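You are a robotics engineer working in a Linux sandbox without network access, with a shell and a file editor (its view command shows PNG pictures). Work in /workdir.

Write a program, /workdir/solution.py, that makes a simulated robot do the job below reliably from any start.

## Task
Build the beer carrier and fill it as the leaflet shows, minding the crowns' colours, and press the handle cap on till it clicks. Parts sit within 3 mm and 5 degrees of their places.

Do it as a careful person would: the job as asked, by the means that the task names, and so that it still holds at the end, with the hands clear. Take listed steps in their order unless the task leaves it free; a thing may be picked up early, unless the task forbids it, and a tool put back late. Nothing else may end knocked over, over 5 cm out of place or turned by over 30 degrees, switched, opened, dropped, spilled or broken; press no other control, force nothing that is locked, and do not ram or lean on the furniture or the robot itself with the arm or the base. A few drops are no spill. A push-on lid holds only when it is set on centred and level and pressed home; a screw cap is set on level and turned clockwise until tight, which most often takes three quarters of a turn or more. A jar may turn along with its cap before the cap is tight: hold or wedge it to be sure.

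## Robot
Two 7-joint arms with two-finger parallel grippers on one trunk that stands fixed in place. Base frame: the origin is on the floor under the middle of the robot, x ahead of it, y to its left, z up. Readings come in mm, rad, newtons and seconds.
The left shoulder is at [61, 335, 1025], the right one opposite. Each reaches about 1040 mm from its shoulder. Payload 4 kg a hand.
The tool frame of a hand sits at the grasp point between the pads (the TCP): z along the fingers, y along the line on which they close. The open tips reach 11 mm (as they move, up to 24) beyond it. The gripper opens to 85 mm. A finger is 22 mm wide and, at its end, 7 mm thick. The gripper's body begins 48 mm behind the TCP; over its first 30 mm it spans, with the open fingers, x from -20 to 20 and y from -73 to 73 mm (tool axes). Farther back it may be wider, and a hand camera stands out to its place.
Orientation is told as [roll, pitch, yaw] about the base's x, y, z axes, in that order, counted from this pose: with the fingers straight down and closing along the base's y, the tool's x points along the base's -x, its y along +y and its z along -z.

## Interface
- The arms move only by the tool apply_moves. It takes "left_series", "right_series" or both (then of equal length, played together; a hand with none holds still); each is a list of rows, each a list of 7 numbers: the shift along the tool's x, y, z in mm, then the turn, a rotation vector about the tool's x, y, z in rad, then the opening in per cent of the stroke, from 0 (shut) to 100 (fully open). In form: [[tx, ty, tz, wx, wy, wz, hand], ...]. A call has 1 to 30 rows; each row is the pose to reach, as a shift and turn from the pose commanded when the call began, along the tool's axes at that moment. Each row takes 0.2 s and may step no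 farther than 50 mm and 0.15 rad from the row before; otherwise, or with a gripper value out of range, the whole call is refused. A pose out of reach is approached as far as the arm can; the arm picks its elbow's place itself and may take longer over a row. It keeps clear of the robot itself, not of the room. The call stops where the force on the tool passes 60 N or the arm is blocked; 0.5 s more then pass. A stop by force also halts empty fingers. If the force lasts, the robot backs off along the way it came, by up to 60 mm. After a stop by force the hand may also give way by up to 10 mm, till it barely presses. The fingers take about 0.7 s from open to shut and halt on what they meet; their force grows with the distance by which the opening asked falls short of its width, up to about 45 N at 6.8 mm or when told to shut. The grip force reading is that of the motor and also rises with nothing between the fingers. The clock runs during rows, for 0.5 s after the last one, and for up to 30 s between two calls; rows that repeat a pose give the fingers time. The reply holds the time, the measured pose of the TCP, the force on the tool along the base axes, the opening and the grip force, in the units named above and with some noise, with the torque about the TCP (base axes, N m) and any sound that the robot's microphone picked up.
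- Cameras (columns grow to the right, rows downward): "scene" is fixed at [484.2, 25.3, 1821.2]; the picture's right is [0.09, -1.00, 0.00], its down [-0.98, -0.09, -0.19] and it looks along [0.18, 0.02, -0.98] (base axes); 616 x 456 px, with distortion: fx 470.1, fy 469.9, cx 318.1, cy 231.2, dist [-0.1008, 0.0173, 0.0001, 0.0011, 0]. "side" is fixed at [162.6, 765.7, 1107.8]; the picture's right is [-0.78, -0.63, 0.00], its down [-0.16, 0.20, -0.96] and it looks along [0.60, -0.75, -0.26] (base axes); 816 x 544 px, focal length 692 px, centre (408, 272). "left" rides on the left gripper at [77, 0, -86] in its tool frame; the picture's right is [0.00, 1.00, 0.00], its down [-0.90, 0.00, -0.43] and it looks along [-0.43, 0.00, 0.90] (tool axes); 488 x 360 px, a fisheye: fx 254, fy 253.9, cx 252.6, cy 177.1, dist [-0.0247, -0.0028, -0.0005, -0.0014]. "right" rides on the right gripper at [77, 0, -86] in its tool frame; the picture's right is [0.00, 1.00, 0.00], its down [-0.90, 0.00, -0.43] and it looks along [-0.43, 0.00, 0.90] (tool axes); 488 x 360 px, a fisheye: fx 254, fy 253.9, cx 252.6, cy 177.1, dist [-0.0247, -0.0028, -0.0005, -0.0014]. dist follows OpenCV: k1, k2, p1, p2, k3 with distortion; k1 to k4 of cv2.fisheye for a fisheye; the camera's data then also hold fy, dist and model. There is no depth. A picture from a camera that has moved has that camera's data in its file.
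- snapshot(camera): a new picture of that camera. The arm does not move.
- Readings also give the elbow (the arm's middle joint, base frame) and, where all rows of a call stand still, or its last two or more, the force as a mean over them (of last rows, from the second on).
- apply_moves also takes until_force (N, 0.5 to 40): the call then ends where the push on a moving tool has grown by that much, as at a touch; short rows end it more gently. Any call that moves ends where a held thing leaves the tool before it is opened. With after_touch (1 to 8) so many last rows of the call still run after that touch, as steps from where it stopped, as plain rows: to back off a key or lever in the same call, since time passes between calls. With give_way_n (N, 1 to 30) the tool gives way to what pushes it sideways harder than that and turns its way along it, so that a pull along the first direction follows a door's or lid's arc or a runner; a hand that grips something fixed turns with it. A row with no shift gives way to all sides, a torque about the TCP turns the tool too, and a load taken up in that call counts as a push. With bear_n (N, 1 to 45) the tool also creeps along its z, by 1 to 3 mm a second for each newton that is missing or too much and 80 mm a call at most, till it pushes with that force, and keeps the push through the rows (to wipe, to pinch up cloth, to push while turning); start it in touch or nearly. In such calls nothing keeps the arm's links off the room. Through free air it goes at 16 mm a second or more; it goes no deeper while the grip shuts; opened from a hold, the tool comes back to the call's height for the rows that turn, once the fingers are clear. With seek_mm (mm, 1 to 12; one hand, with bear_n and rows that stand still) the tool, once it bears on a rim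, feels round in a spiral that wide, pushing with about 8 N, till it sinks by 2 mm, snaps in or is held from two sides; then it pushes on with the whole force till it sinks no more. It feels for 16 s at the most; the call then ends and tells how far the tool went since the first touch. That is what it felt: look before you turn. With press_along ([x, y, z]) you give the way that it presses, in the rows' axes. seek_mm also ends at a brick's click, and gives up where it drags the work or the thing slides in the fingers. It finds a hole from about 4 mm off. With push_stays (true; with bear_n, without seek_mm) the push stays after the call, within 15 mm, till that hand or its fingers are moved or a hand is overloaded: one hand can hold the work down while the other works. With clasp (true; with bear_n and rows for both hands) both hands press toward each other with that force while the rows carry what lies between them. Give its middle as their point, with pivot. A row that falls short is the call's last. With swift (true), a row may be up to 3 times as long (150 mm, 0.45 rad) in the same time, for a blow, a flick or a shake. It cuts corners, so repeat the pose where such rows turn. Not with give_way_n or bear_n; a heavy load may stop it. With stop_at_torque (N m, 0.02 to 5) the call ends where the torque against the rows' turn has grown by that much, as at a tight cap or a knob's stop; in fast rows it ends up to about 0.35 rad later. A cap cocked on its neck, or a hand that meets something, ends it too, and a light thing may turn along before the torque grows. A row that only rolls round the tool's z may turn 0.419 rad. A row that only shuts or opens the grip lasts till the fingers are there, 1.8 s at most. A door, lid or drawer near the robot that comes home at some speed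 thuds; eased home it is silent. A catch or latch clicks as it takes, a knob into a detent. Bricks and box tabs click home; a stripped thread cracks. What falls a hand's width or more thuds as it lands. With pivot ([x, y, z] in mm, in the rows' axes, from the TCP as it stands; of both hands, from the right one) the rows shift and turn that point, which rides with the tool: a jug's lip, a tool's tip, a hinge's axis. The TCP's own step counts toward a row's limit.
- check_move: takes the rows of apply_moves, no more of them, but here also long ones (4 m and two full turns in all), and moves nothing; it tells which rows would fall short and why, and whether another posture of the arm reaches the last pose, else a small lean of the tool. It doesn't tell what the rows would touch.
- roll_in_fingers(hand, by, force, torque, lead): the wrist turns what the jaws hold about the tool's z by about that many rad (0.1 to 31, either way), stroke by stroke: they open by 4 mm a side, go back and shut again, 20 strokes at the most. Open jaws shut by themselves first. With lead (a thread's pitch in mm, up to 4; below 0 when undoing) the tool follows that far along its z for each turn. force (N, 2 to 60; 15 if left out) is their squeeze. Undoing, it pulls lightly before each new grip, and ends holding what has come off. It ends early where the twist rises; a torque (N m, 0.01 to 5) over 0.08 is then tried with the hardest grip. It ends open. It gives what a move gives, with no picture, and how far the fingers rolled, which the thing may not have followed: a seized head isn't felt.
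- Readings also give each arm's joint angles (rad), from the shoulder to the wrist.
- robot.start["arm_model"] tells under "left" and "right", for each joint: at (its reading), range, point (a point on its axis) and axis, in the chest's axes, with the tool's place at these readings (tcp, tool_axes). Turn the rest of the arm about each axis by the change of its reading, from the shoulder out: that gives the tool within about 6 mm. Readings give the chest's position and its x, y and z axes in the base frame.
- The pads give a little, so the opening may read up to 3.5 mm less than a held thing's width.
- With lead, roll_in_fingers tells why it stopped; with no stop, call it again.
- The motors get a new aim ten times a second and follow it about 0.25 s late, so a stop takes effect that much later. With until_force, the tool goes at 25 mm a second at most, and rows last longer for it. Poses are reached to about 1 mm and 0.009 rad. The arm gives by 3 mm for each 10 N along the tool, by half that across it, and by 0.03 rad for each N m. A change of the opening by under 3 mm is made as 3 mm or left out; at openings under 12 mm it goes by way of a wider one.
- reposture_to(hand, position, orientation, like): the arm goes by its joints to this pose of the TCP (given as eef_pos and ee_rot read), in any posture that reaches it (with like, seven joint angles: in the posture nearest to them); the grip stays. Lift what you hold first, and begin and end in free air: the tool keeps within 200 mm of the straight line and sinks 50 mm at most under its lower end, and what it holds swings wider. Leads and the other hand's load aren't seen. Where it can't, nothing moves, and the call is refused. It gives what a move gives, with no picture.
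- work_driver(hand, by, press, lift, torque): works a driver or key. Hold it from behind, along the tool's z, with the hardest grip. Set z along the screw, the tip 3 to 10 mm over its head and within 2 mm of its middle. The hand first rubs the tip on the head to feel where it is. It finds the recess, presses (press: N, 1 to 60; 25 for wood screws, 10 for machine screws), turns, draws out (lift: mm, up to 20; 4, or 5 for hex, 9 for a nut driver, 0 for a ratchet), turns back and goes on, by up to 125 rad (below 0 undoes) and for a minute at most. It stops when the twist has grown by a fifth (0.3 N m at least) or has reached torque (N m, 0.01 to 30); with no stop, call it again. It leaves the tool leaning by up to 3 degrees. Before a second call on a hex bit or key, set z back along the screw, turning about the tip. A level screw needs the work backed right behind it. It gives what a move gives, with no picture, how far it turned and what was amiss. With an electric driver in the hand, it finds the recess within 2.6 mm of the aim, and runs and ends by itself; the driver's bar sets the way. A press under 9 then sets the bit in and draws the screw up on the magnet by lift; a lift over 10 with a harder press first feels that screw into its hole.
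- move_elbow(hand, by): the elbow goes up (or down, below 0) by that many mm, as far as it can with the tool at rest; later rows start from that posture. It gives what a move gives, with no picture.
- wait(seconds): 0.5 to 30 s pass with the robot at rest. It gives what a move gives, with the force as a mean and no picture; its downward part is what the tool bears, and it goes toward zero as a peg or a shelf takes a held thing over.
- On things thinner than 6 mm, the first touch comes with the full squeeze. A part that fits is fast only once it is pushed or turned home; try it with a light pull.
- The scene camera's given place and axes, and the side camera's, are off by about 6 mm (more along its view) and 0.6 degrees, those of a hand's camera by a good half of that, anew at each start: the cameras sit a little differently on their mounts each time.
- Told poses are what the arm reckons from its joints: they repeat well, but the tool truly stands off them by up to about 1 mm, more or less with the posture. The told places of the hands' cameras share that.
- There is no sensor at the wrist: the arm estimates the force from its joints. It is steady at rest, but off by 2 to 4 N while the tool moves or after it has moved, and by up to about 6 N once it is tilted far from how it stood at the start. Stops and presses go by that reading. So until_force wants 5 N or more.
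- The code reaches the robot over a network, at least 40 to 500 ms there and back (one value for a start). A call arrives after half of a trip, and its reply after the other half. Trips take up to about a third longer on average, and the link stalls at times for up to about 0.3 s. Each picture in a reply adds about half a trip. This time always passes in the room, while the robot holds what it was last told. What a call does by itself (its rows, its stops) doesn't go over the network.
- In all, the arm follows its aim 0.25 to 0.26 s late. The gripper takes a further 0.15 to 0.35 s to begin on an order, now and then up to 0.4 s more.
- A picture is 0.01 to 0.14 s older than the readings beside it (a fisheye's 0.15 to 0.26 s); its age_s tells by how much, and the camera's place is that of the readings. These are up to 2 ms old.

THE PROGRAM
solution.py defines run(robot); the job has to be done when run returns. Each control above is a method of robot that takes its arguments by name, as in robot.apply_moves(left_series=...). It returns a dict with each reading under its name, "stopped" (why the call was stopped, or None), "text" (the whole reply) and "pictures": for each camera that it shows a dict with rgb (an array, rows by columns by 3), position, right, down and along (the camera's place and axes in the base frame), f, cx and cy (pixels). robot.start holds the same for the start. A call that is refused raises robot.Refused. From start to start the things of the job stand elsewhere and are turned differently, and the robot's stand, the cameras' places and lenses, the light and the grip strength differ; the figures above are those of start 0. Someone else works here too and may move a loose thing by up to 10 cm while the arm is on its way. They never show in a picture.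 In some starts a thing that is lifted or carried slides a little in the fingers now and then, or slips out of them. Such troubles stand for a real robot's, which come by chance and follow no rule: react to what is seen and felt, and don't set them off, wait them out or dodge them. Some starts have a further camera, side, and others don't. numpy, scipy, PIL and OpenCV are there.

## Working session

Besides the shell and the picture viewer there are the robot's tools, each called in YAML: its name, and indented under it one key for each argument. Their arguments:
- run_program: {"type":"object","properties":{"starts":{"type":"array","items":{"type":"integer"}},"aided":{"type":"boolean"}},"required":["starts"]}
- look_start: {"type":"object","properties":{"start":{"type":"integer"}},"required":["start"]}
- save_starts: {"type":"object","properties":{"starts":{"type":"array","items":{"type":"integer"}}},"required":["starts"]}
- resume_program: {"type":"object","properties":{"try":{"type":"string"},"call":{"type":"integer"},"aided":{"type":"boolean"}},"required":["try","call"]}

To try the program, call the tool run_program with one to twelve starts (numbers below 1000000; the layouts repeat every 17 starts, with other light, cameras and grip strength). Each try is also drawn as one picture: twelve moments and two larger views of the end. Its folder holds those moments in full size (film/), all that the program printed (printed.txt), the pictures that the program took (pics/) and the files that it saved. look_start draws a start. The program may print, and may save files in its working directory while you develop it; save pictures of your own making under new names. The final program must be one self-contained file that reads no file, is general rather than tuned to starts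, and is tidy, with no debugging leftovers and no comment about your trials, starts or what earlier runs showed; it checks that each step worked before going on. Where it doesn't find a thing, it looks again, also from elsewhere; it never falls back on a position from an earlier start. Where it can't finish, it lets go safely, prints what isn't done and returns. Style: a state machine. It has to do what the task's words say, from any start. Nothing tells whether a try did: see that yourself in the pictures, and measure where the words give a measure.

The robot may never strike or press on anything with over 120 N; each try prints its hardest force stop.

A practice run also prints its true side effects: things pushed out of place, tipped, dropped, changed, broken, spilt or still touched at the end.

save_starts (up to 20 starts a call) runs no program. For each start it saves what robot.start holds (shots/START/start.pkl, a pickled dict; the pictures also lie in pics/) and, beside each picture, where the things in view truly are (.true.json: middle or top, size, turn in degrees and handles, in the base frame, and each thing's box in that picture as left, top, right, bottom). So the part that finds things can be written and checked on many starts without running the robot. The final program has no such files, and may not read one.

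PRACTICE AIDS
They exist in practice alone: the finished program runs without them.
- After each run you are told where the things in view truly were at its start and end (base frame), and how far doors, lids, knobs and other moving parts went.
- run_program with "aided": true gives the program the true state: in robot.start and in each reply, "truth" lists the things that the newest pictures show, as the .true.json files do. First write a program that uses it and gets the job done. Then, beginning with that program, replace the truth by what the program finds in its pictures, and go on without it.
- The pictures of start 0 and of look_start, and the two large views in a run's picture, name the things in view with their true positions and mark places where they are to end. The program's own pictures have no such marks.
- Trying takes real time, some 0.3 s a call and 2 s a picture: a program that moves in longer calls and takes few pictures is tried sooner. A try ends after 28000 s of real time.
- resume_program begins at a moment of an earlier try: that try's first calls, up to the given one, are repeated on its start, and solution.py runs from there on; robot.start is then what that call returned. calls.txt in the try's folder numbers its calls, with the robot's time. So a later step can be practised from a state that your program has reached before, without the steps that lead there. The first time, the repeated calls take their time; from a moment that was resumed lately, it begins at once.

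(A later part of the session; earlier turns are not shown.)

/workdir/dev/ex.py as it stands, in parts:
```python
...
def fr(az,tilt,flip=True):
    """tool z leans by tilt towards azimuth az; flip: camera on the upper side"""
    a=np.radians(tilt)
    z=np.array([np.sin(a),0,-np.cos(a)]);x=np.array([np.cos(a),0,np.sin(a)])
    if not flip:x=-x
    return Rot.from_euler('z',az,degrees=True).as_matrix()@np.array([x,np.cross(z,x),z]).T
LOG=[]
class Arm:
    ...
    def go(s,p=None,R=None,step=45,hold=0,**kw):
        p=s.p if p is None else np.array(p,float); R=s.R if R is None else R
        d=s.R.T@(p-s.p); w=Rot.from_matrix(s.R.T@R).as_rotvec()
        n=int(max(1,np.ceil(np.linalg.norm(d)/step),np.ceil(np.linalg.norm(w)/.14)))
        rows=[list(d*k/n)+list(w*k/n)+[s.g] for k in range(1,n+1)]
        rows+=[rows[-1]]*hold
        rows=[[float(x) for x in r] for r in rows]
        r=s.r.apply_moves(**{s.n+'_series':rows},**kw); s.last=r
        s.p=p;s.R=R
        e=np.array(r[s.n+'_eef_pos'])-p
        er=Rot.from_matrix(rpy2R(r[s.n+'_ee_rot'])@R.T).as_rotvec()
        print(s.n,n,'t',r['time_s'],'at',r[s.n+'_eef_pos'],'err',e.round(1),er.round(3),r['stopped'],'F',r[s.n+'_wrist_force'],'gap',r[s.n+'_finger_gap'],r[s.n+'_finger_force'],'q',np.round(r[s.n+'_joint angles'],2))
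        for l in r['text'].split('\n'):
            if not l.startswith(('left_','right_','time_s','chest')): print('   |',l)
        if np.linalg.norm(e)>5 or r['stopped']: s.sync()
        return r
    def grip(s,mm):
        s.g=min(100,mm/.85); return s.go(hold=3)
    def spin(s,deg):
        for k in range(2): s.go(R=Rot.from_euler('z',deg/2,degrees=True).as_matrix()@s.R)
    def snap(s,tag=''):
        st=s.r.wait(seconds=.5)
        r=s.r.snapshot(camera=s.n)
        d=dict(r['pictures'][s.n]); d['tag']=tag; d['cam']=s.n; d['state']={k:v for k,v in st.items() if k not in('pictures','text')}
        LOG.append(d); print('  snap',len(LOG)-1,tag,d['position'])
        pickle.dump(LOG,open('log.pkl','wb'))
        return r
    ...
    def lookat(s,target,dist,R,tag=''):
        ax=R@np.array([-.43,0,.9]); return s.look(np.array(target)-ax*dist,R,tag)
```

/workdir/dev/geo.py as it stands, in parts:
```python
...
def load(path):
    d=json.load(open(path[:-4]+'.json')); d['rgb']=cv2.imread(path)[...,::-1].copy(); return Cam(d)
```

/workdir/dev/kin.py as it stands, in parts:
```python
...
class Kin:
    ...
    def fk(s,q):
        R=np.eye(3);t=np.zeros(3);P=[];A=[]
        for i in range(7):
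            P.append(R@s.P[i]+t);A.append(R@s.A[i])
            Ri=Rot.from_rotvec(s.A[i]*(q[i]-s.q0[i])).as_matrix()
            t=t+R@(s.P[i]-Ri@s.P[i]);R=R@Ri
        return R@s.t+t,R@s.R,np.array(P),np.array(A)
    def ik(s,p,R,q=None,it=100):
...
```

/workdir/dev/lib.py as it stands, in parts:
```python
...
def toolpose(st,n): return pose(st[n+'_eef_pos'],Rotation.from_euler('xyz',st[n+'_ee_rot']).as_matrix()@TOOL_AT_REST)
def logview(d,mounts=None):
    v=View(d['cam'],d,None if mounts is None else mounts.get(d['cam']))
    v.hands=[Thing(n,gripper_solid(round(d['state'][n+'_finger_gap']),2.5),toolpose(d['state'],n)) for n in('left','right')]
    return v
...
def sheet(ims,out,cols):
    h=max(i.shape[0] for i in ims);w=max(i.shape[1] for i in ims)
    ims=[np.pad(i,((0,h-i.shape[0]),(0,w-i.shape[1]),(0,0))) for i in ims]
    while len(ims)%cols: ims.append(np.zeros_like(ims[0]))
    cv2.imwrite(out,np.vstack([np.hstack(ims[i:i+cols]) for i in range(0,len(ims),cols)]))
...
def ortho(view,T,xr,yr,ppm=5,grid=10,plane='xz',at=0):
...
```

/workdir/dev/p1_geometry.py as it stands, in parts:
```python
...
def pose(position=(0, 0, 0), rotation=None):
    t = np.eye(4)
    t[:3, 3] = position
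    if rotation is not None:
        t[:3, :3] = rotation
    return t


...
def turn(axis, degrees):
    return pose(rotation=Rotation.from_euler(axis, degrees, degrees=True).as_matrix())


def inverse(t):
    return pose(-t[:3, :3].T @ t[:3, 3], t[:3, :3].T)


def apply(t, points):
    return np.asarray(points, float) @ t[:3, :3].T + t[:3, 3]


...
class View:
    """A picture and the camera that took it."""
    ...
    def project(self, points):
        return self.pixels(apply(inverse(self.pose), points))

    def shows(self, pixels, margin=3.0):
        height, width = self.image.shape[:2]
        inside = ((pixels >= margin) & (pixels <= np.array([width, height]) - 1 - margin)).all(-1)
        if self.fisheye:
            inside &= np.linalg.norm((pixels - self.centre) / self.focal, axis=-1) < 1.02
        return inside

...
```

View /workdir/v/a.png

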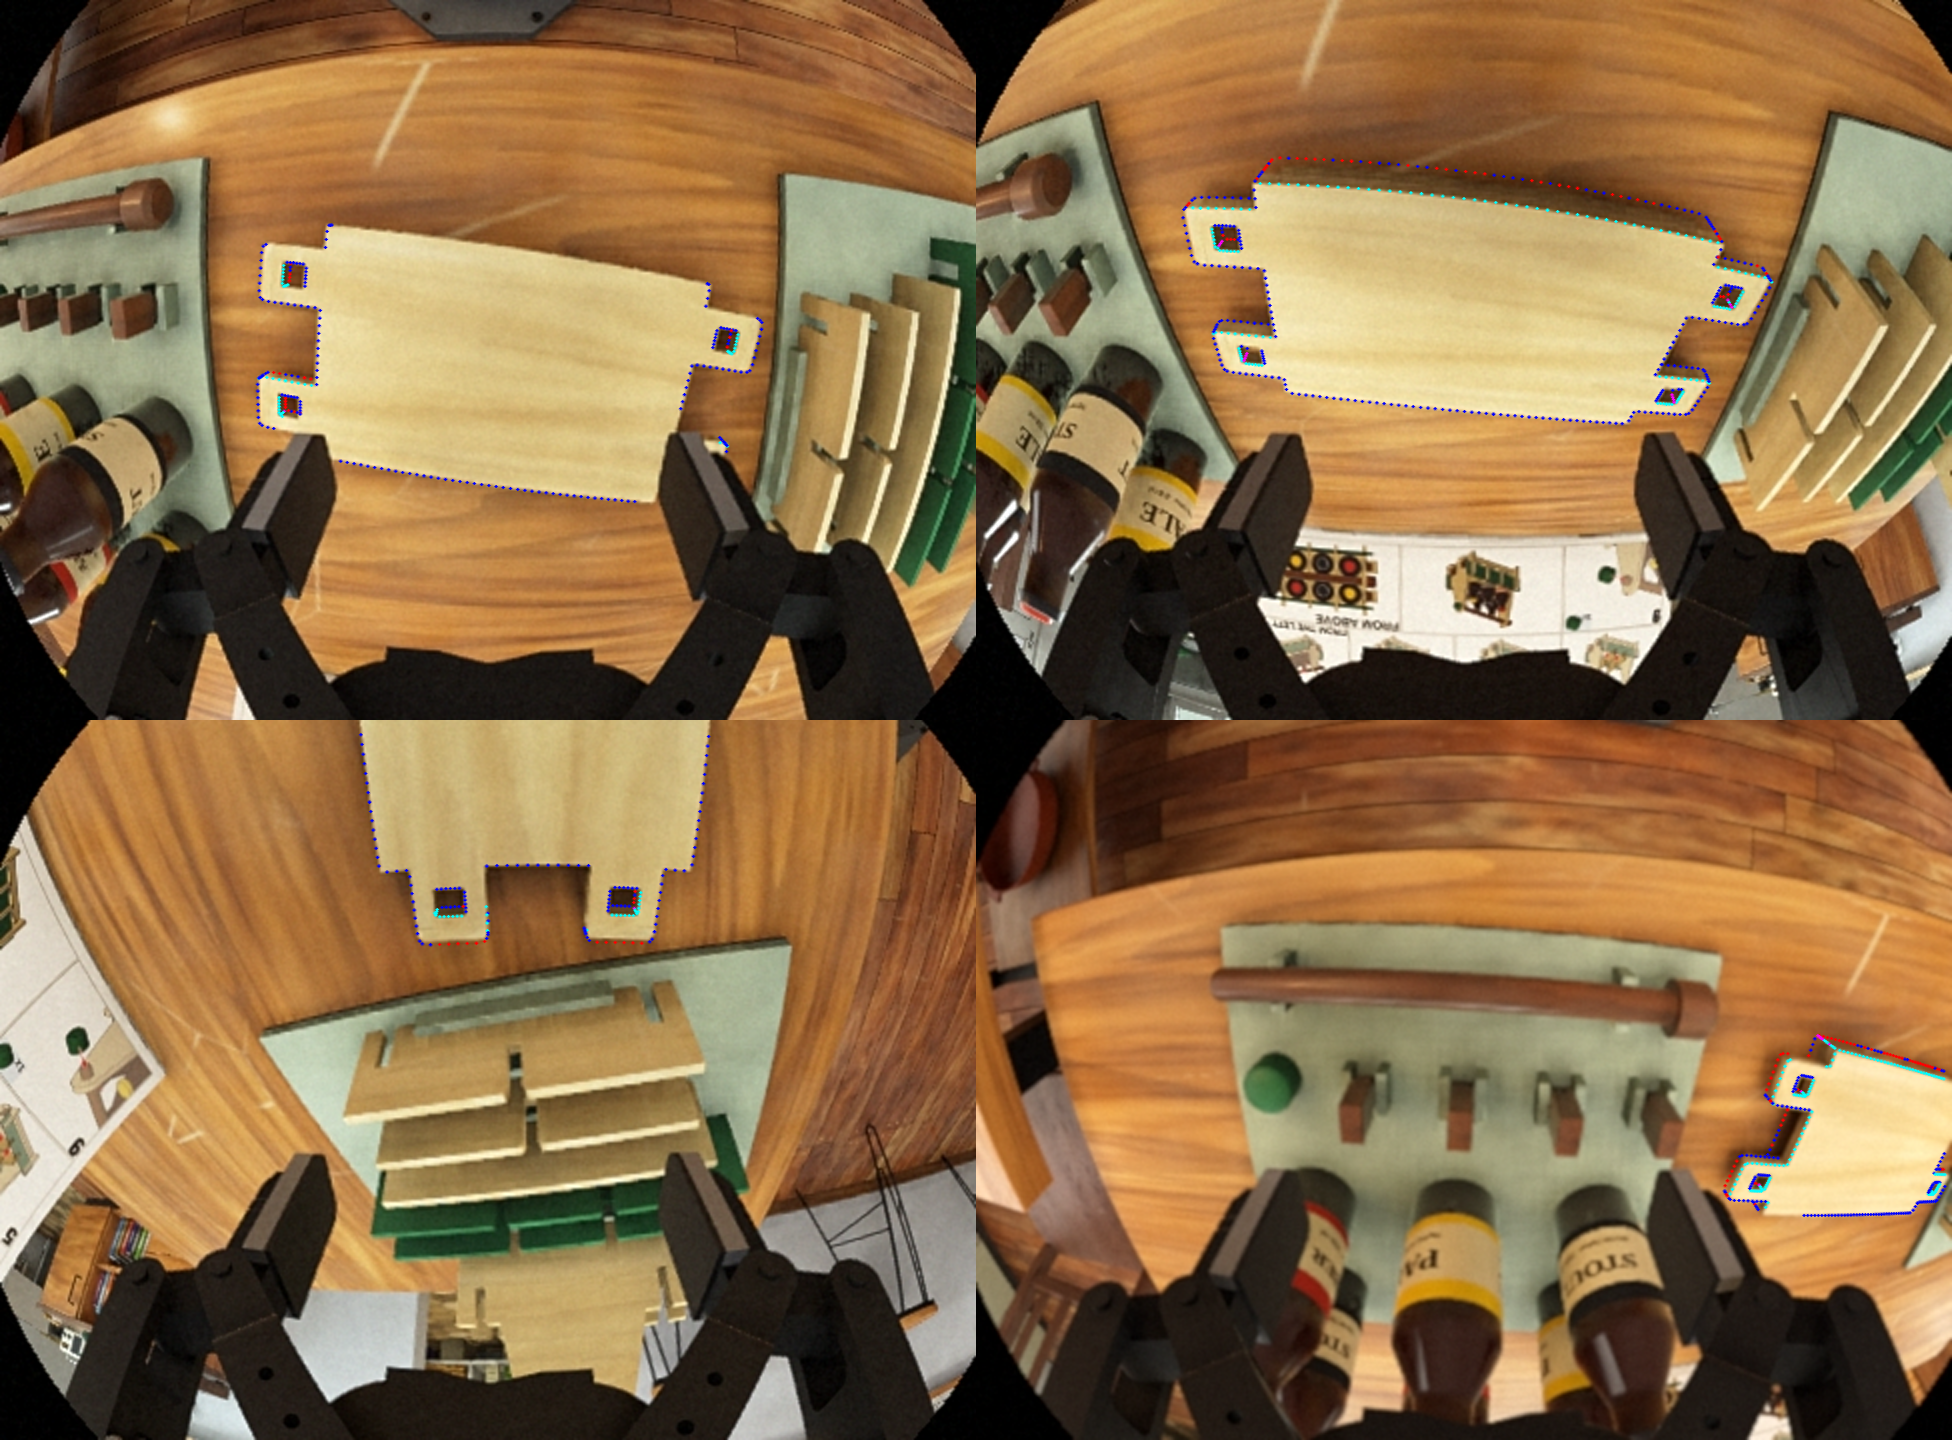

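```bash
cd /workdir && sed -i "s/if not l.startswith(('left_','right_','time_s','chest'))/if not l.startswith(('left_','right_','time_s','chest')) and 'allow a turn' not in l/; s/d\['tag'\]=tag;/d['tag']=tag; d['truth']=r.get('truth');/" dev/ex.py && cat > solution.py <<'EOF'
import sys; sys.path.insert(0,'/workdir/dev')
from ex import *
def run(robot):
    L=Arm(robot,'left');R=Arm(robot,'right')
    def floor():
        t=[t for t in robot.snapshot(camera='scene')['truth'] if t['name']=='carrier floor']
        print('floor',t); return np.array(t[0]['centre'])
    L.go([480,300,1080]); L.spin(90)
    R.go([480,-300,1080]); R.spin(-90)
    c=floor()
    for A,s in((L,1),(R,-1)):
        for az,tilt,d in((90,0,270),(45,0,230),(0,20,230),(-45,45,200),(-80,70,220),(-30,65,200),(0,20,300),(90,10,230),(150,0,250),(180,-10,250)):
            A.lookat(c,d,fr(s*az,tilt),'cal')
            t=[t for t in LOG[-1]['truth'] if t['name']=='carrier floor']; print(t and (t[0]['centre'],t[0]['yaw']))
            if t: c=np.array(t[0]['centre'])
        A.go([480,s*300,1080],fr(s*90,0)); A.go(R=fr(0,20))
    for name,x,y in(('cross',710,219),('long',707,297),('rail',705,336)):
        L.grip(22); Rp=fr(3,15)
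        L.go([x,y,900],Rp); L.snap(name)
        L.go([x,y,806],step=20); L.grip(0); L.go([x,y,900],step=15); L.go([x-30,120,960],fr(0,15))
        for dx in(-60,0,60):
            R.lookat([x-30+dx,120,945],150,fr(90,105),name)
        R.go([550,-200,1000],fr(60,70))
        L.go([x,y,900],Rp); L.go([x,y,806.5],step=10,until_force=8); L.grip(22); L.go([x,y,900])
    L.grip(85)
    L.go([600,200,1000],fr(45,45)); L.lookat([702,417,950],170,fr(80,80),'paneltop'); L.lookat([702,417,900],200,fr(70,70),'paneltop')
    L.go([500,250,1000],fr(0,30))
    # peg
    R.grip(30); R.go([633,-166,900],fr(-4,0)); R.snap('peg'); R.go([633,-166,802],step=20); R.snap('peg'); R.grip(0); R.go([633,-166,880],step=15)
    R.go([620,-50,900],fr(0,0)); R.snap('peg')
    L.lookat([620,-50,875],130,fr(-90,110),'peg');L.lookat([620,-50,875],130,fr(-45,100),'peg')
    R.go(R=fr(-90,0)); L.lookat([620,-50,875],130,fr(-90,110),'peg')
    L.go([500,250,1000],fr(0,30))
    R.go([633,-166,880],fr(-4,0)); R.go([633,-166,802.5],step=10,until_force=8); R.grip(30); R.go([633,-166,980])
    R.grip(85)
    for t in([560,-160,775],[555,-270,775],[570,-380,770]):
        R.lookat(t,150,fr(0,25),'mat')
    R.go([520,-300,950]); R.lookat([590,-380,770],140,fr(0,70),'mat'); R.lookat([570,-170,770],140,fr(0,70),'mat');R.lookat([715,-230,850],220,fr(0,100),'mat')
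    R.go([520,-300,1000],fr(0,30))
    R.lookat([720,-270,830],330,fr(0,35),'mat')
EOF
```

```text
(no output)
```

run_program:
  starts: [0]
  aided: true

```text
start 0: the program ran to its end; ended at 305 s after 197 calls; force stops 0; side effects: none; picture: runs/004_start0/film.png
truly, at the start (base frame, mm): carrier floor middle [673.0, 41.0, 752.0], turned -99.0 degrees; end panel middle [700.0, 459.0, 872.0], turned 3.0 degrees; end panel middle [702.0, 417.0, 872.0], turned 3.0 degrees; side rail middle [703.0, 375.0, 779.0], turned 3.0 degrees; side rail middle [705.0, 336.0, 779.0], turned 3.0 degrees; long divider middle [707.0, 297.0, 779.0], turned 3.0 degrees; cross divider middle [709.0, 258.0, 779.0], turned 3.0 degrees; cross divider middle [710.0, 219.0, 779.0], turned 3.0 degrees; locking peg middle [633.0, -166.0, 772.0], turned -94.0 degrees; locking peg middle [630.0, -218.0, 772.0], turned -94.0 degrees; locking peg middle [627.0, -270.0, 772.0], turned -94.0 degrees; locking peg middle [623.0, -322.0, 772.0], turned -94.0 degrees; stout beer bottle middle [720.0, -187.0, 834.0], turned -144.0 degrees; pale beer bottle middle [714.0, -277.0, 834.0], turned -119.0 degrees; amber beer bottle middle [708.0, -366.0, 834.0], turned -94.0 degrees; pale beer bottle middle [808.0, -193.0, 834.0], turned -69.0 degrees
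truly, at the end (base frame, mm): carrier floor middle [672.0, -3.0, 752.0], turned -84.0 degrees; end panel middle [546.0, 364.0, 872.0], turned 16.0 degrees; end panel middle [554.0, 323.0, 872.0], turned 16.0 degrees; side rail middle [555.0, 280.0, 779.0], turned 16.0 degrees; side rail middle [567.0, 243.0, 779.0], turned 16.0 degrees; long divider middle [578.0, 205.0, 779.0], turned 16.0 degrees; cross divider middle [589.0, 168.0, 779.0], turned 16.0 degrees; cross divider middle [591.0, 128.0, 779.0], turned 16.0 degrees; locking peg middle [634.0, -166.0, 772.0], turned -94.0 degrees; locking peg middle [602.0, -216.0, 760.0], turned -94.0 degrees; locking peg middle [657.0, -273.0, 760.0], turned -97.0 degrees; locking peg middle [623.0, -322.0, 772.0], turned -94.0 degrees; stout beer bottle middle [805.0, -95.0, 769.0], turned 123.0 degrees; pale beer bottle middle [770.0, -367.0, 777.0], turned -154.0 degrees; amber beer bottle middle [709.0, -367.0, 834.0], turned -94.0 degrees; pale beer bottle middle [808.0, -192.0, 834.0], turned -70.0 degrees
  1.8   1.31 -1.62]
   | hardest press of base, trunk or arm so far: 61 N
   | stops so far: 3
  snap 41 mat [ 557.1 -270.2  924.2]
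right 3 t 288.8 at [538.7, -378.6, 809.1] err [ 0.7  1.4 -0. ] [ 0.001 -0.002 -0.001] None F [-0.7, 1.7, 0.9] gap 84.8 0.0 q [ 2.14 -1.28  1.63  2.2   1.8   1.2  -1.29]
   | hardest press of base, trunk or arm so far: 61 N
   | stops so far: 3
  snap 42 mat [ 572.6 -379.2  919.2]
right 4 t 292.4 at [520.4, -300.6, 950.3] err [ 0.4 -0.6  0.3] [ 0.001 -0.002 -0.003] None F [-0.2, 1.7, 1.6] gap 84.8 0.0 q [ 2.25 -1.    1.34  2.09  1.39  1.33 -1.3 ]
   | hardest press of base, trunk or arm so far: 61 N
   | stops so far: 3
right 6 t 294.3 at [535.4, -340.6, 859.2] err [-11.3  39.4  91.3] [ 0.004  0.398 -0.001] None F [0.6, 0.9, 1.5] gap 84.8 0.0 q [ 2.22 -1.2   1.73  2.53  2.34  1.29 -1.86]
   | right hand out of reach, approached as far as the arm can: row 4 (row 4: joint 4 at its end (1 is at the shoulder); short by 33.0 mm and 0.14 rad)
   | hardest press of base, trunk or arm so far: 61 N
   | stops so far: 3
  snap 43 mat [ 525.6 -341.1  973.6]
right 5 t 296.6 at [536.5, -339.3, 858.0] err [   9.8 -169.3   90.1] [ 0.003  0.398 -0.003] None F [-2.1, -0.1, 1.9] gap 84.8 0.1 q [ 2.23 -1.15  1.78  2.52  2.36  1.25 -1.91]
   | right hand out of reach, approached as far as the arm can: row 1 (row 1: joint 4 at its end (1 is at the shoulder); short by 38.0 mm and 0.07 rad)
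   | hardest press of base, trunk or arm so far: 61 N
   | stops so far: 3
  snap 44 mat [ 526.6 -340.1  972.5]
right 7 t 298.8 at [536.5, -339.4, 858.2] err [ -65.1 -109.4   10.3] [ 0.003  0.921 -0.002] None F [-2.1, -0.1, 1.9] gap 84.8 0.1 q [ 2.23 -1.15  1.78  2.52  2.36  1.25 -1.9 ]
   | right hand out of reach, approached as far as the arm can: row 1 (row 1: joint 4 at its end (1 is at the shoulder); short by 18.0 mm and 0.14 rad)
   | hardest press of base, trunk or arm so far: 61 N
   | stops so far: 3
  snap 45 mat [ 526.6 -340.1  972.5]
right 4 t 302.2 at [519.1, -299.3, 1000.7] err [-0.9  0.7  0.7] [ 0.    -0.003  0.002] None F [-0.5, 3.3, 0.6] gap 84.8 0.1 q [ 2.14 -0.82  1.31  2.08  1.3   1.2  -1.25]
   | hardest press of base, trunk or arm so far: 61 N
   | stops so far: 3
right 4 t 303.6 at [651.0, -269.6, 1040.1] err [-1.1  0.4  0. ] [ 0.002 -0.     0.002] None F [-0.6, -0.2, 1.5] gap 84.8 0.0 q [ 2.41 -0.86  1.51  1.71  1.4   1.2  -1.09]
   | hardest press of base, trunk or arm so far: 61 N
   | stops so far: 3
  snap 46 mat [ 665.2 -270.2 1155. ]
```

```bash
cd /workdir; grep -v -e 'hardest press' -e 'stops so far' -e '  snap' runs/004_start0/printed.txt | sed 's/ err.*\] \(None\|[a-z]\)/ \1/' | cut -c1-150 | head -64
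```

```text
left 4 t 2.2 at [480.1, 299.1, 1080.1] gap 85.1 0.0 q [-0.25  0.3  -0.45  1.43  0.13  1.45  2.95]
left 6 t 4.8 at [479.5, 300.5, 1080.4] gap 85.1 0.1 q [-0.16  0.28 -0.32  1.43  0.09  1.45  2.21]
left 6 t 6.7 at [480.1, 300.4, 1079.8] gap 85.1 0.1 q [-0.07  0.27 -0.19  1.44  0.05  1.44  1.45]
right 4 t 8.9 at [480.0, -299.1, 1080.1] gap 85.1 0.1 q [-0.44  0.34 -0.73  1.42  0.23  1.46  2.85]
right 6 t 10.7 at [479.8, -299.1, 1080.0] gap 85.1 0.0 q [-0.33  0.31 -0.56  1.42  0.17  1.45  2.13]
right 6 t 12.6 at [479.8, -298.8, 1080.6] gap 85.1 0.1 q [-0.23  0.29 -0.41  1.43  0.12  1.44  1.39]
floor [{'name': 'carrier floor', 'centre': [673.0, 41.0, 752.0], 'size': [264.0, 126.0, 24.0], 'yaw': -99.0, 'tilt': 0, 'foot_top_z': [740.0, 764.0]}]
left 23 t 18.0 at [630.6, 130.0, 944.7] gap 85.1 0.0 q [-0.06  1.34 -1.89  0.98  1.55  1.96  3.05]
   | left hand out of reach, approached as far as the arm can: row 19 (row 19: joint 7 at its end (1 is at the shoulder); short by 16.0 mm and 0.14 ra
([673.0, 41.0, 752.0], -99.0)
left 11 t 20.2 at [630.5, 129.7, 944.9] gap 85.1 0.0 q [-0.06  1.34 -1.89  0.98  1.55  1.96  3.05]
   | left hand out of reach, approached as far as the arm can: row 1 (row 1: joint 7 at its end (1 is at the shoulder); short by 11.0 mm and 0.14 rad)
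([673.0, 41.0, 752.0], -99.0)
left 17 t 22.4 at [630.5, 130.5, 943.7] gap 85.1 0.1 q [-0.06  1.34 -1.9   0.98  1.56  1.97  3.05]
   | left hand out of reach, approached as far as the arm can: row 1 (row 1: joint 7 at its end (1 is at the shoulder); short by 7.0 mm and 0.14 rad)
([673.0, 41.0, 752.0], -99.0)
left 22 t 24.6 at [630.1, 131.5, 942.7] gap 85.1 0.1 q [-0.06  1.35 -1.92  0.99  1.58  1.98  3.06]
   | left hand out of reach, approached as far as the arm can: row 1 (row 1: joint 7 at its end (1 is at the shoulder); short by 5.0 mm and 0.14 rad)
([673.0, 41.0, 752.0], -99.0)
left 20 t 30.6 at [659.3, 141.9, 815.3] gap 85.1 0.0 q [-0.71  1.91 -1.77  1.38  0.99  0.93  1.08]
   | the left forearm leant on something, up to 40 N
([673.0, 41.0, 752.0], -99.0)
left 7 t 35.2 at [608.0, 85.0, 811.0] gap 83.8 0.0 q [-0.1   1.09 -0.51  2.22  0.16 -1.1   0.51]
([667.0, 6.0, 752.0], -85.0)
left 7 t 41.0 at [648.8, 7.9, 929.9] gap 85.1 0.1 q [ 0.86  0.78  0.57  1.22 -0.31  0.91 -0.41]
([670.0, -3.0, 752.0], -83.0)
left 11 t 45.8 at [668.1, -2.3, 874.3] gap 85.1 0.0 q [ 0.58  1.34  0.78  0.03 -0.62  1.87 -2.09]
([670.0, -3.0, 752.0], -83.0)
left 8 t 49.4 at [643.6, 11.5, 891.8] gap 85.1 0.1 q [ 0.78  1.1   0.98  0.75 -0.83  1.56 -2.79]
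([670.0, -3.0, 752.0], -83.0)
left 4 t 52.7 at [615.0, -3.1, 883.3] gap 85.1 0.0 q [ 1.11  1.27  1.62  1.16 -1.32  1.56 -3.06]
([670.0, -3.0, 752.0], -83.0)
left 12 t 57.2 at [480.3, 300.6, 1079.9] gap 85.1 0.0 q [ 0.94  0.53  1.45  1.47 -0.53  1.59 -1.08]
left 12 t 60.3 at [480.2, 300.3, 1079.8] gap 85.1 0.0 q [ 1.39 -0.01  1.32  1.81  0.03  0.98 -0.07]
right 23 t 66.4 at [670.8, -41.6, 909.7] gap 85.1 0.0 q [ 0.51  1.04  0.26  0.6  -0.22  1.52 -1.93]
([670.0, -3.0, 752.0], -83.0)
right 6 t 69.7 at [686.1, -18.7, 873.8] gap 85.1 0.1 q [ 0.49  1.15  0.14  0.46 -0.13  1.53 -1.21]
([670.0, -3.0, 752.0], -83.0)
right 7 t 73.1 at [649.0, -2.3, 874.3] gap 85.1 0.1 q [ 0.65  0.81  0.11  1.25  0.16  0.79 -0.68]
([670.0, -3.0, 752.0], -83.0)
right 7 t 77.3 at [627.9, -44.8, 824.9] gap 85.1 0.1 q [ 0.09  0.81 -0.32  1.9   0.59 -0.28 -0.07]
([670.0, -3.0, 752.0], -83.0)
right 6 t 81.0 at [653.3, -100.0, 810.6] gap 85.1 0.1 q [-0.68  1.91 -1.69  1.42  0.94  0.78  1.09]
([670.0, -3.0, 752.0], -83.0)
right 7 t 85.7 at [600.4, -43.0, 800.7] gap 85.1 0.2 q [ 0.09  1.12 -0.48  2.19 -0.01 -1.21  0.48]
([670.0, -3.0, 752.0], -83.0)
right 7 t 91.7 at [656.0, -2.7, 942.8] gap 85.1 0.0 q [ 0.78  0.78  0.41  1.13 -0.13  0.98 -0.47]
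([670.0, -3.0, 752.0], -83.0)
right 12 t 96.3 at [669.9, -2.5, 875.5] gap 85.1 0.1 q [ 0.57  1.33  0.61  0.04 -0.45  1.86 -2.08]
([670.0, -3.0, 752.0], -83.0)
right 8 t 99.9 at [644.5, -17.3, 891.0] gap 85.1 0.0 q [ 0.74  1.06  0.82  0.77 -0.7   1.5  -2.82]
([670.0, -3.0, 752.0], -83.0)
right 4 t 103.1 at [616.5, -1.9, 883.6] gap 85.1 0.0 q [ 1.1   1.23  1.54  1.17 -1.26  1.5  -3.06]
([670.0, -3.0, 752.0], -83.0)
right 12 t 107.5 at [480.7, -299.7, 1080.5] gap 85.1 0.0 q [ 0.93  0.53  1.44  1.47 -0.52  1.6  -1.09]
right 12 t 110.7 at [480.9, -299.0, 1079.8] gap 85.1 0.1 q [ 1.34  0.    1.28  1.81  0.02  0.98 -0.07]
left 1 t 112.9 at [480.5, 300.0, 1079.8] gap 22.4 0.1 q [ 1.38 -0.    1.32  1.81  0.03  0.98 -0.07]
left 7 t 116.1 at [710.6, 217.3, 902.1] gap 22.4 0.1 q [ 0.61  0.89  0.88  1.23 -0.73  1.05  0.22]
left 5 t 119.1 at [710.7, 218.4, 806.8] gap 22.4 0.1 q [ 0.59  1.    0.8   1.33 -0.82  0.86  0.3 ]
left 1 t 121.9 at [710.5, 218.4, 806.3] gap 0.0 32.2 q [ 0.59  1.    0.8   1.33 -0.82  0.86  0.3 ]
left 7 t 123.9 at [710.6, 217.9, 900.7] gap 0.0 32.5 q [ 0.61  0.89  0.88  1.23 -0.73  1.05  0.22]
left 3 t 125.1 at [679.6, 119.9, 960.7] gap 0.0 31.7 q [ 0.79  0.84  0.94  1.15 -0.66  1.18  0.05]
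right 15 t 129.1 at [620.3, 76.8, 920.5] gap 85.1 0.2 q [ 2.83 -2.2   1.11  1.27  0.54  0.82  1.59]
right 2 t 131.7 at [679.9, 77.4, 921.3] gap 85.1 0.1 q [ 2.92 -2.07  1.15  0.97  0.33  0.96  1.73]
```

View /workdir/runs/004_start0/film.png

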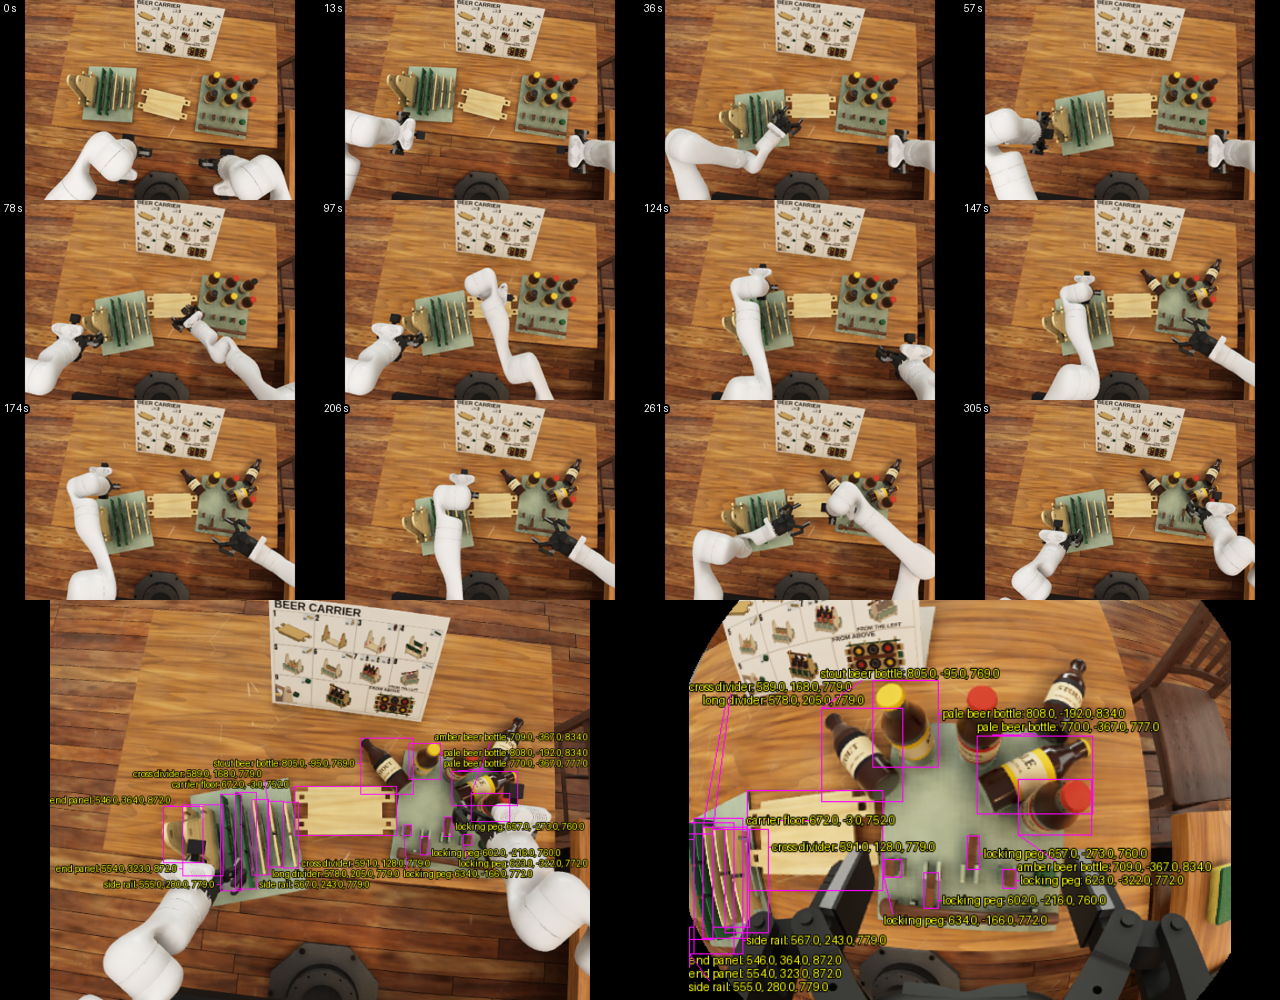

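```bash
cd /workdir; ls runs/003_start0/film | tr '\n' ' '; python3 - <<'EOF'
import cv2,glob,numpy as np
fs=sorted(glob.glob('runs/003_start0/film/*'))[:8]
ims=[cv2.resize(cv2.imread(f),(460,340)) for f in fs]
cv2.imwrite('v/a.png',np.vstack([np.hstack(ims[:4]),np.hstack(ims[4:8])]))
EOF
cd dev; python3 - <<'EOF'
from kin import *
import re
np.set_printoptions(precision=2,suppress=True,linewidth=150)
st=pickle.load(open('../shots/0/start.pkl','rb'))
K={n:Kin(st,n) for n in('left','right')}
prev={n:np.array(st[n+'_joint angles']) for n in K}
c=0
for l in open('../runs/003_start0/printed.txt'):
    m=re.match(r'(left|right) \d+ t.* q \[(.*)\]',l)
    if not m: continue
    n=m[1];q=np.array(m[2].split(),float);k=K[n]
    p0,Ra,*_=k.fk(prev[n]);p1,Rb,*_=k.fk(q)
    w=Rot.from_matrix(Ra.T@Rb).as_rotvec();qq=prev[n].copy()
    for s in np.linspace(0,1,30)[1:]:
        qq,_,_=k.ik(p0+(p1-p0)*s,Ra@Rot.from_rotvec(w*s).as_matrix(),qq)
    c+=1
    if c%2: print(n,np.abs(q-prev[n]).max().round(2),qq-q,(k.fk(qq)[2][3]-k.fk(q)[2][3]))
    prev[n]=q
EOF
```

```text
00_0s.png 01_13s.png 02_25s.png 03_31s.png 04_42s.png 05_52s.png 06_66s.png 07_78s.png 08_90s.png 09_97s.png 10_109s.png 11_123s.png left 0.2 [ 0. -0.  0.  0. -0. -0.  0.] [-0.15 -0.26  0.08]
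left 1.47 [ 0.01  0.    0.01  0.   -0.01  0.    0.  ] [-0.35 -1.35 -0.04]
right 1.46 [-0.01  0.   -0.01 -0.    0.    0.   -0.  ] [ 0.21 -1.2  -0.16]
left 1.6 [-0.   -0.   -0.    0.   -0.01  0.    0.01] [0.1  0.43 0.22]
left 0.14 [ 0.    0.01  0.02  0.    0.02 -0.   -0.04] [-0.84 -1.78 -3.35]
left 0.12 [ 0.    0.    0.    0.    0.    0.   -0.01] [-0.18 -0.18 -0.65]
left 0.12 [ 0.    0.    0.    0.    0.    0.   -0.01] [-0.35 -0.1  -0.94]
left 1.05 [-0.06  0.   -0.07 -0.    0.01  0.   -0.01] [ 0.23  2.84 -0.02]
right 0.97 [ 0.17 -0.03  0.26  0.01  0.05 -0.06 -0.2 ] [-20.16  41.73   7.08]
right 0.18 [ 0.   -0.    0.01  0.   -0.   -0.   -0.01] [-0.47  1.25  0.29]
right 0.64 [-0.    0.   -0.01 -0.   -0.    0.    0.01] [ 0.68 -1.26 -0.31]
right 0.59 [-0.    0.   -0.01 -0.    0.01  0.   -0.  ] [ 0.65 -1.14 -0.33]
right 0.29 [-0.01  0.   -0.02 -0.    0.02  0.01 -0.01] [ 2.26 -2.04 -1.25]
right 0.64 [-0.02  0.   -0.02 -0.    0.    0.   -0.  ] [ 0.02 -0.08  0.  ]
left 0.39 [ 0. -0.  0.  0. -0.  0.  0.] [ 0.05 -0.26 -0.  ]
left 0.01 [ 0. -0.  0.  0. -0.  0.  0.] [ 0.03 -0.14 -0.  ]
left 0.74 [ 0.01  0.    0.02  0.   -0.01 -0.    0.01] [-0.57 -1.43 -0.11]
right 0.39 [ 0.   -0.    0.01  0.   -0.    0.01 -0.  ] [0.02 1.46 0.65]
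right 0.2 [ 0.   -0.    0.01  0.   -0.    0.   -0.  ] [-0.15  1.22  0.69]
right 0.39 [ 0.   -0.    0.01  0.   -0.    0.01 -0.  ] [-0.25  1.61  0.8 ]
left 0.74 [ 0.    0.    0.01  0.   -0.    0.    0.  ] [ 0.14 -0.76 -0.02]
left 0.01 [-0.  0. -0. -0.  0. -0. -0.] [-0.01  0.04  0.  ]
```

View /workdir/v/a.png

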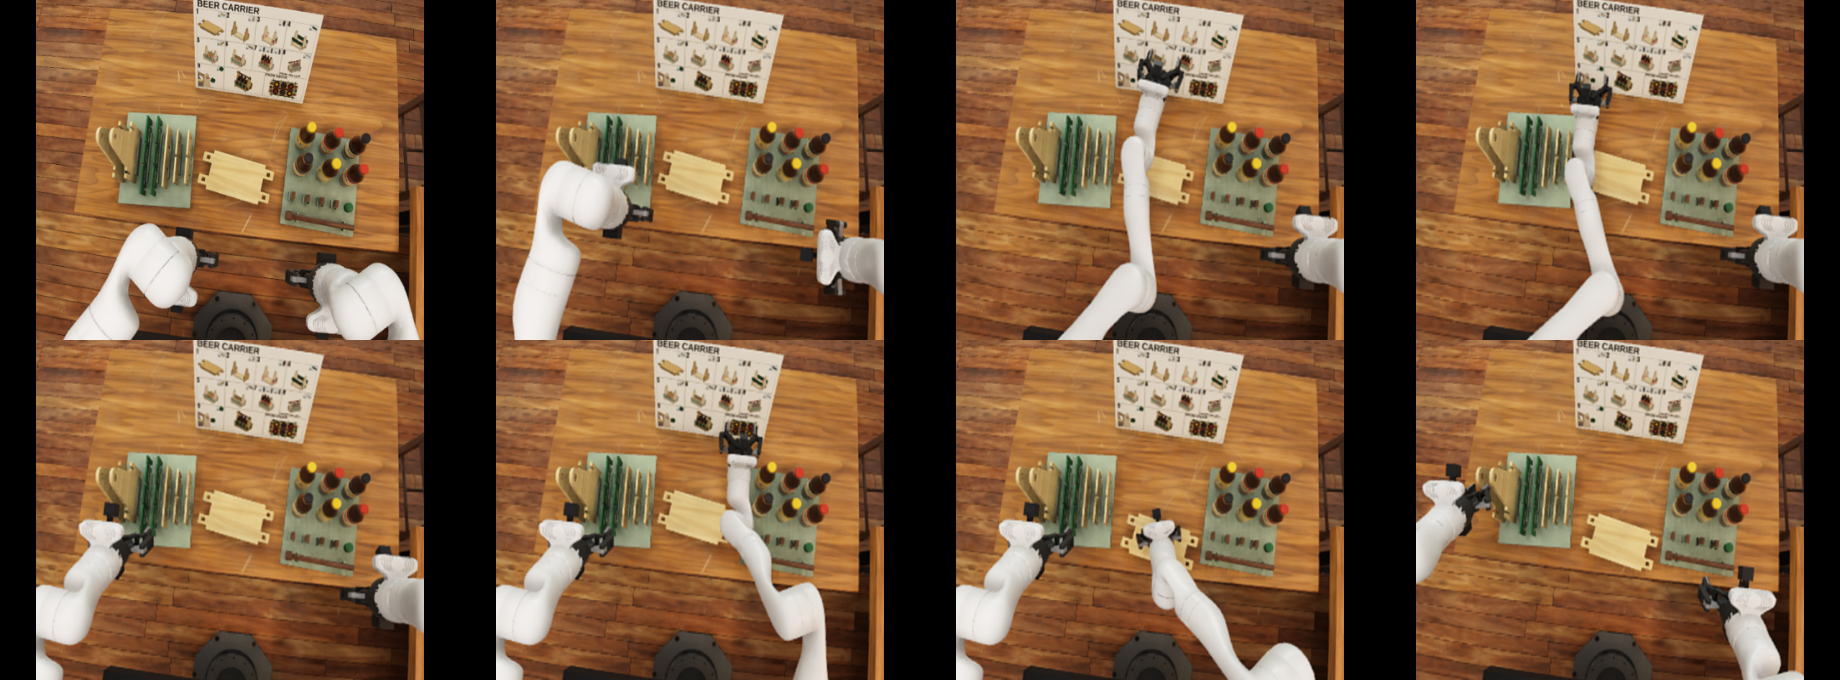

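```bash
cd /workdir/dev; cat > t2.py <<'EOF'
from lib import *
log=pickle.load(open('../runs/003_start0/log.pkl','rb'))
ims=[]
v=logview(log[20]); T=toolpose(log[20]['state'],'left')
ims.append(ortho(v,T@turn('x',180),(-110,110),(-40,200),3,20,'xz'))
import glob
for s,n in((0,'left'),(8,'left'),(12,'left')):
    st=pickle.load(open(f'../shots/{s}/start.pkl','rb')); v=View('side',st['pictures']['side'])
    print(v.pose[:3,3])
log4=pickle.load(open('../runs/004_start0/log.pkl','rb'))
for i,d in enumerate(log4):
    o='left' if d['cam']=='right' else 'right'
    T=toolpose(d['state'],o); v=logview(d)
    pts=apply(T,[[0,0,0],[0,0,-100],[0,0,-200],[0,0,-300]]); 
    if v.shows(v.project(pts)).sum()>=2: print(i,v.shows(v.project(pts)),apply(inverse(T),v.pose[:3,3]))
sheet(ims,'../v/a.png',1)
EOF
python3 t2.py; ls ../runs/003_start0/pics | grep side; python3 - <<'EOF'
import cv2,numpy as np
ims=[cv2.resize(cv2.imread(f'/workdir/shots/{s}/pics/000_side.png'),(612,408)) for s in (1,2,4,6,9,12)]
cv2.imwrite('/workdir/v/b.png',np.vstack([np.hstack(ims[:3]),np.hstack(ims[3:])]))
EOF
```

```text
[ 162.6  765.7 1107.8]
[ 127.5  738.6 1120. ]
[ 515.3 -801.4 1286.4]
23 [ True  True False False] [ 63.13 145.63   5.19]
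25 [ True  True False False] [-53.75 147.75 -27.06]
27 [ True  True False False] [ 61.84 147.19   5.18]
29 [ True  True False False] [-54.16 147.08 -26.32]
31 [ True  True False False] [ 61.12 147.07   4.76]
37 [ True  True False False] [ -63.55 -223.19  -77.18]
38 [ True  True False False] [ -68.7  -202.1   -86.33]
39 [ True  True False False] [-199.45   60.2   -79.32]
000_side.json
000_side.png
081_side.json
081_side.png
```

View /workdir/v/a.png

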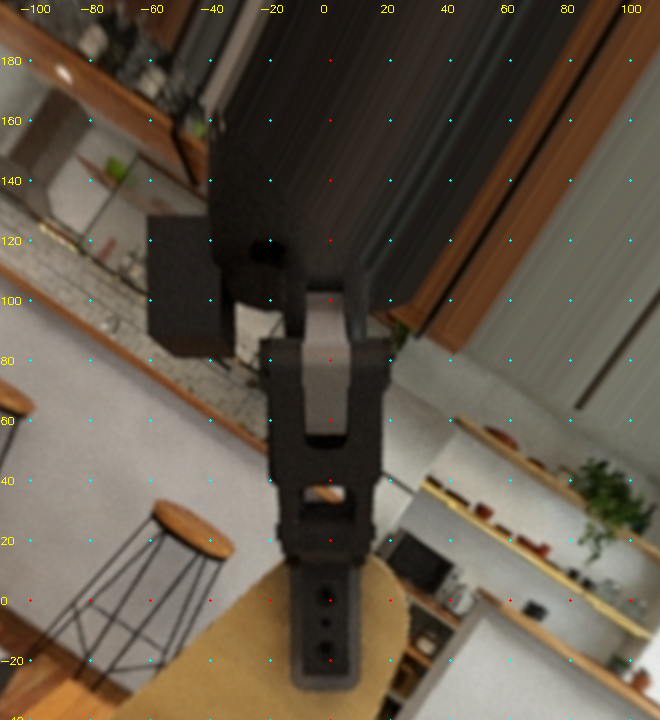

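View /workdir/v/b.png

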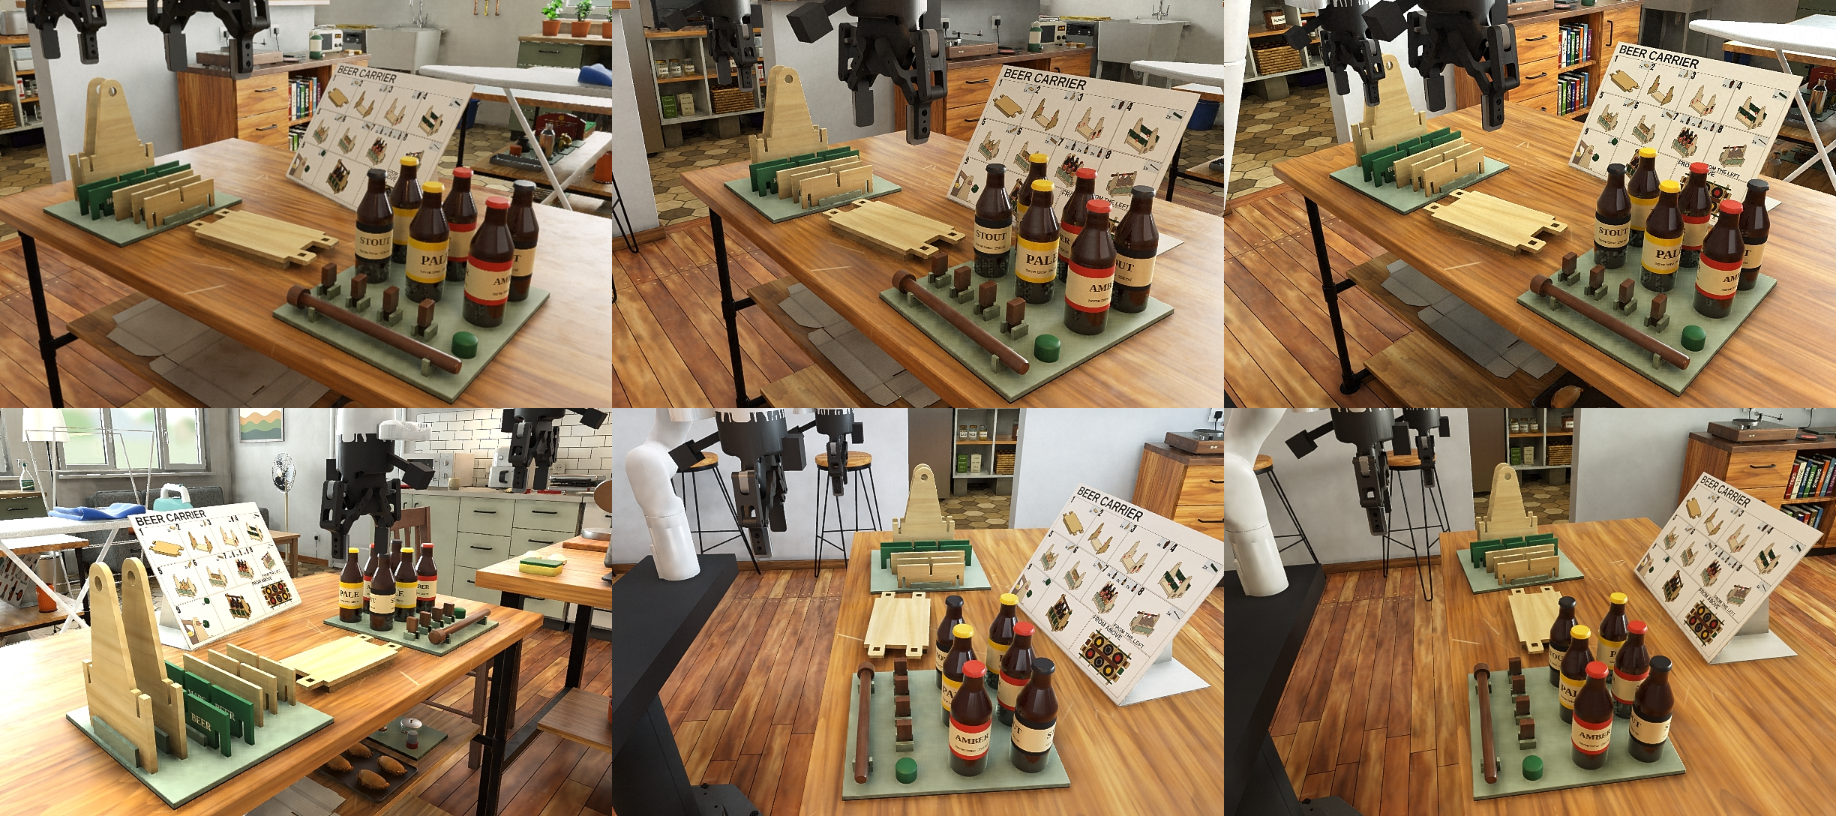

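```bash
cd /workdir/dev; cat > t2.py <<'EOF'
from lib import *
ims=[]
for s,n,pl in((9,'right','xz'),(12,'right','xz'),(6,'left','xz')):
    st=pickle.load(open(f'../shots/{s}/start.pkl','rb')); v=View('side',st['pictures']['side'])
    v.image=255*(v.image/255)**.6
    T=toolpose(st,n); print(apply(inverse(T),v.pose[:3,3]))
    ims.append(ortho(v,T@turn('x',180),(-90,130),(-30,220),2.8,20,pl))
sheet(ims,'../v/a.png',3)
EOF
python3 t2.py
```

```text
[-160.31 -567.8  -204.28]
[ -84.5 -640.2 -212.1]
[ 416.4  546.2 -120.6]
```

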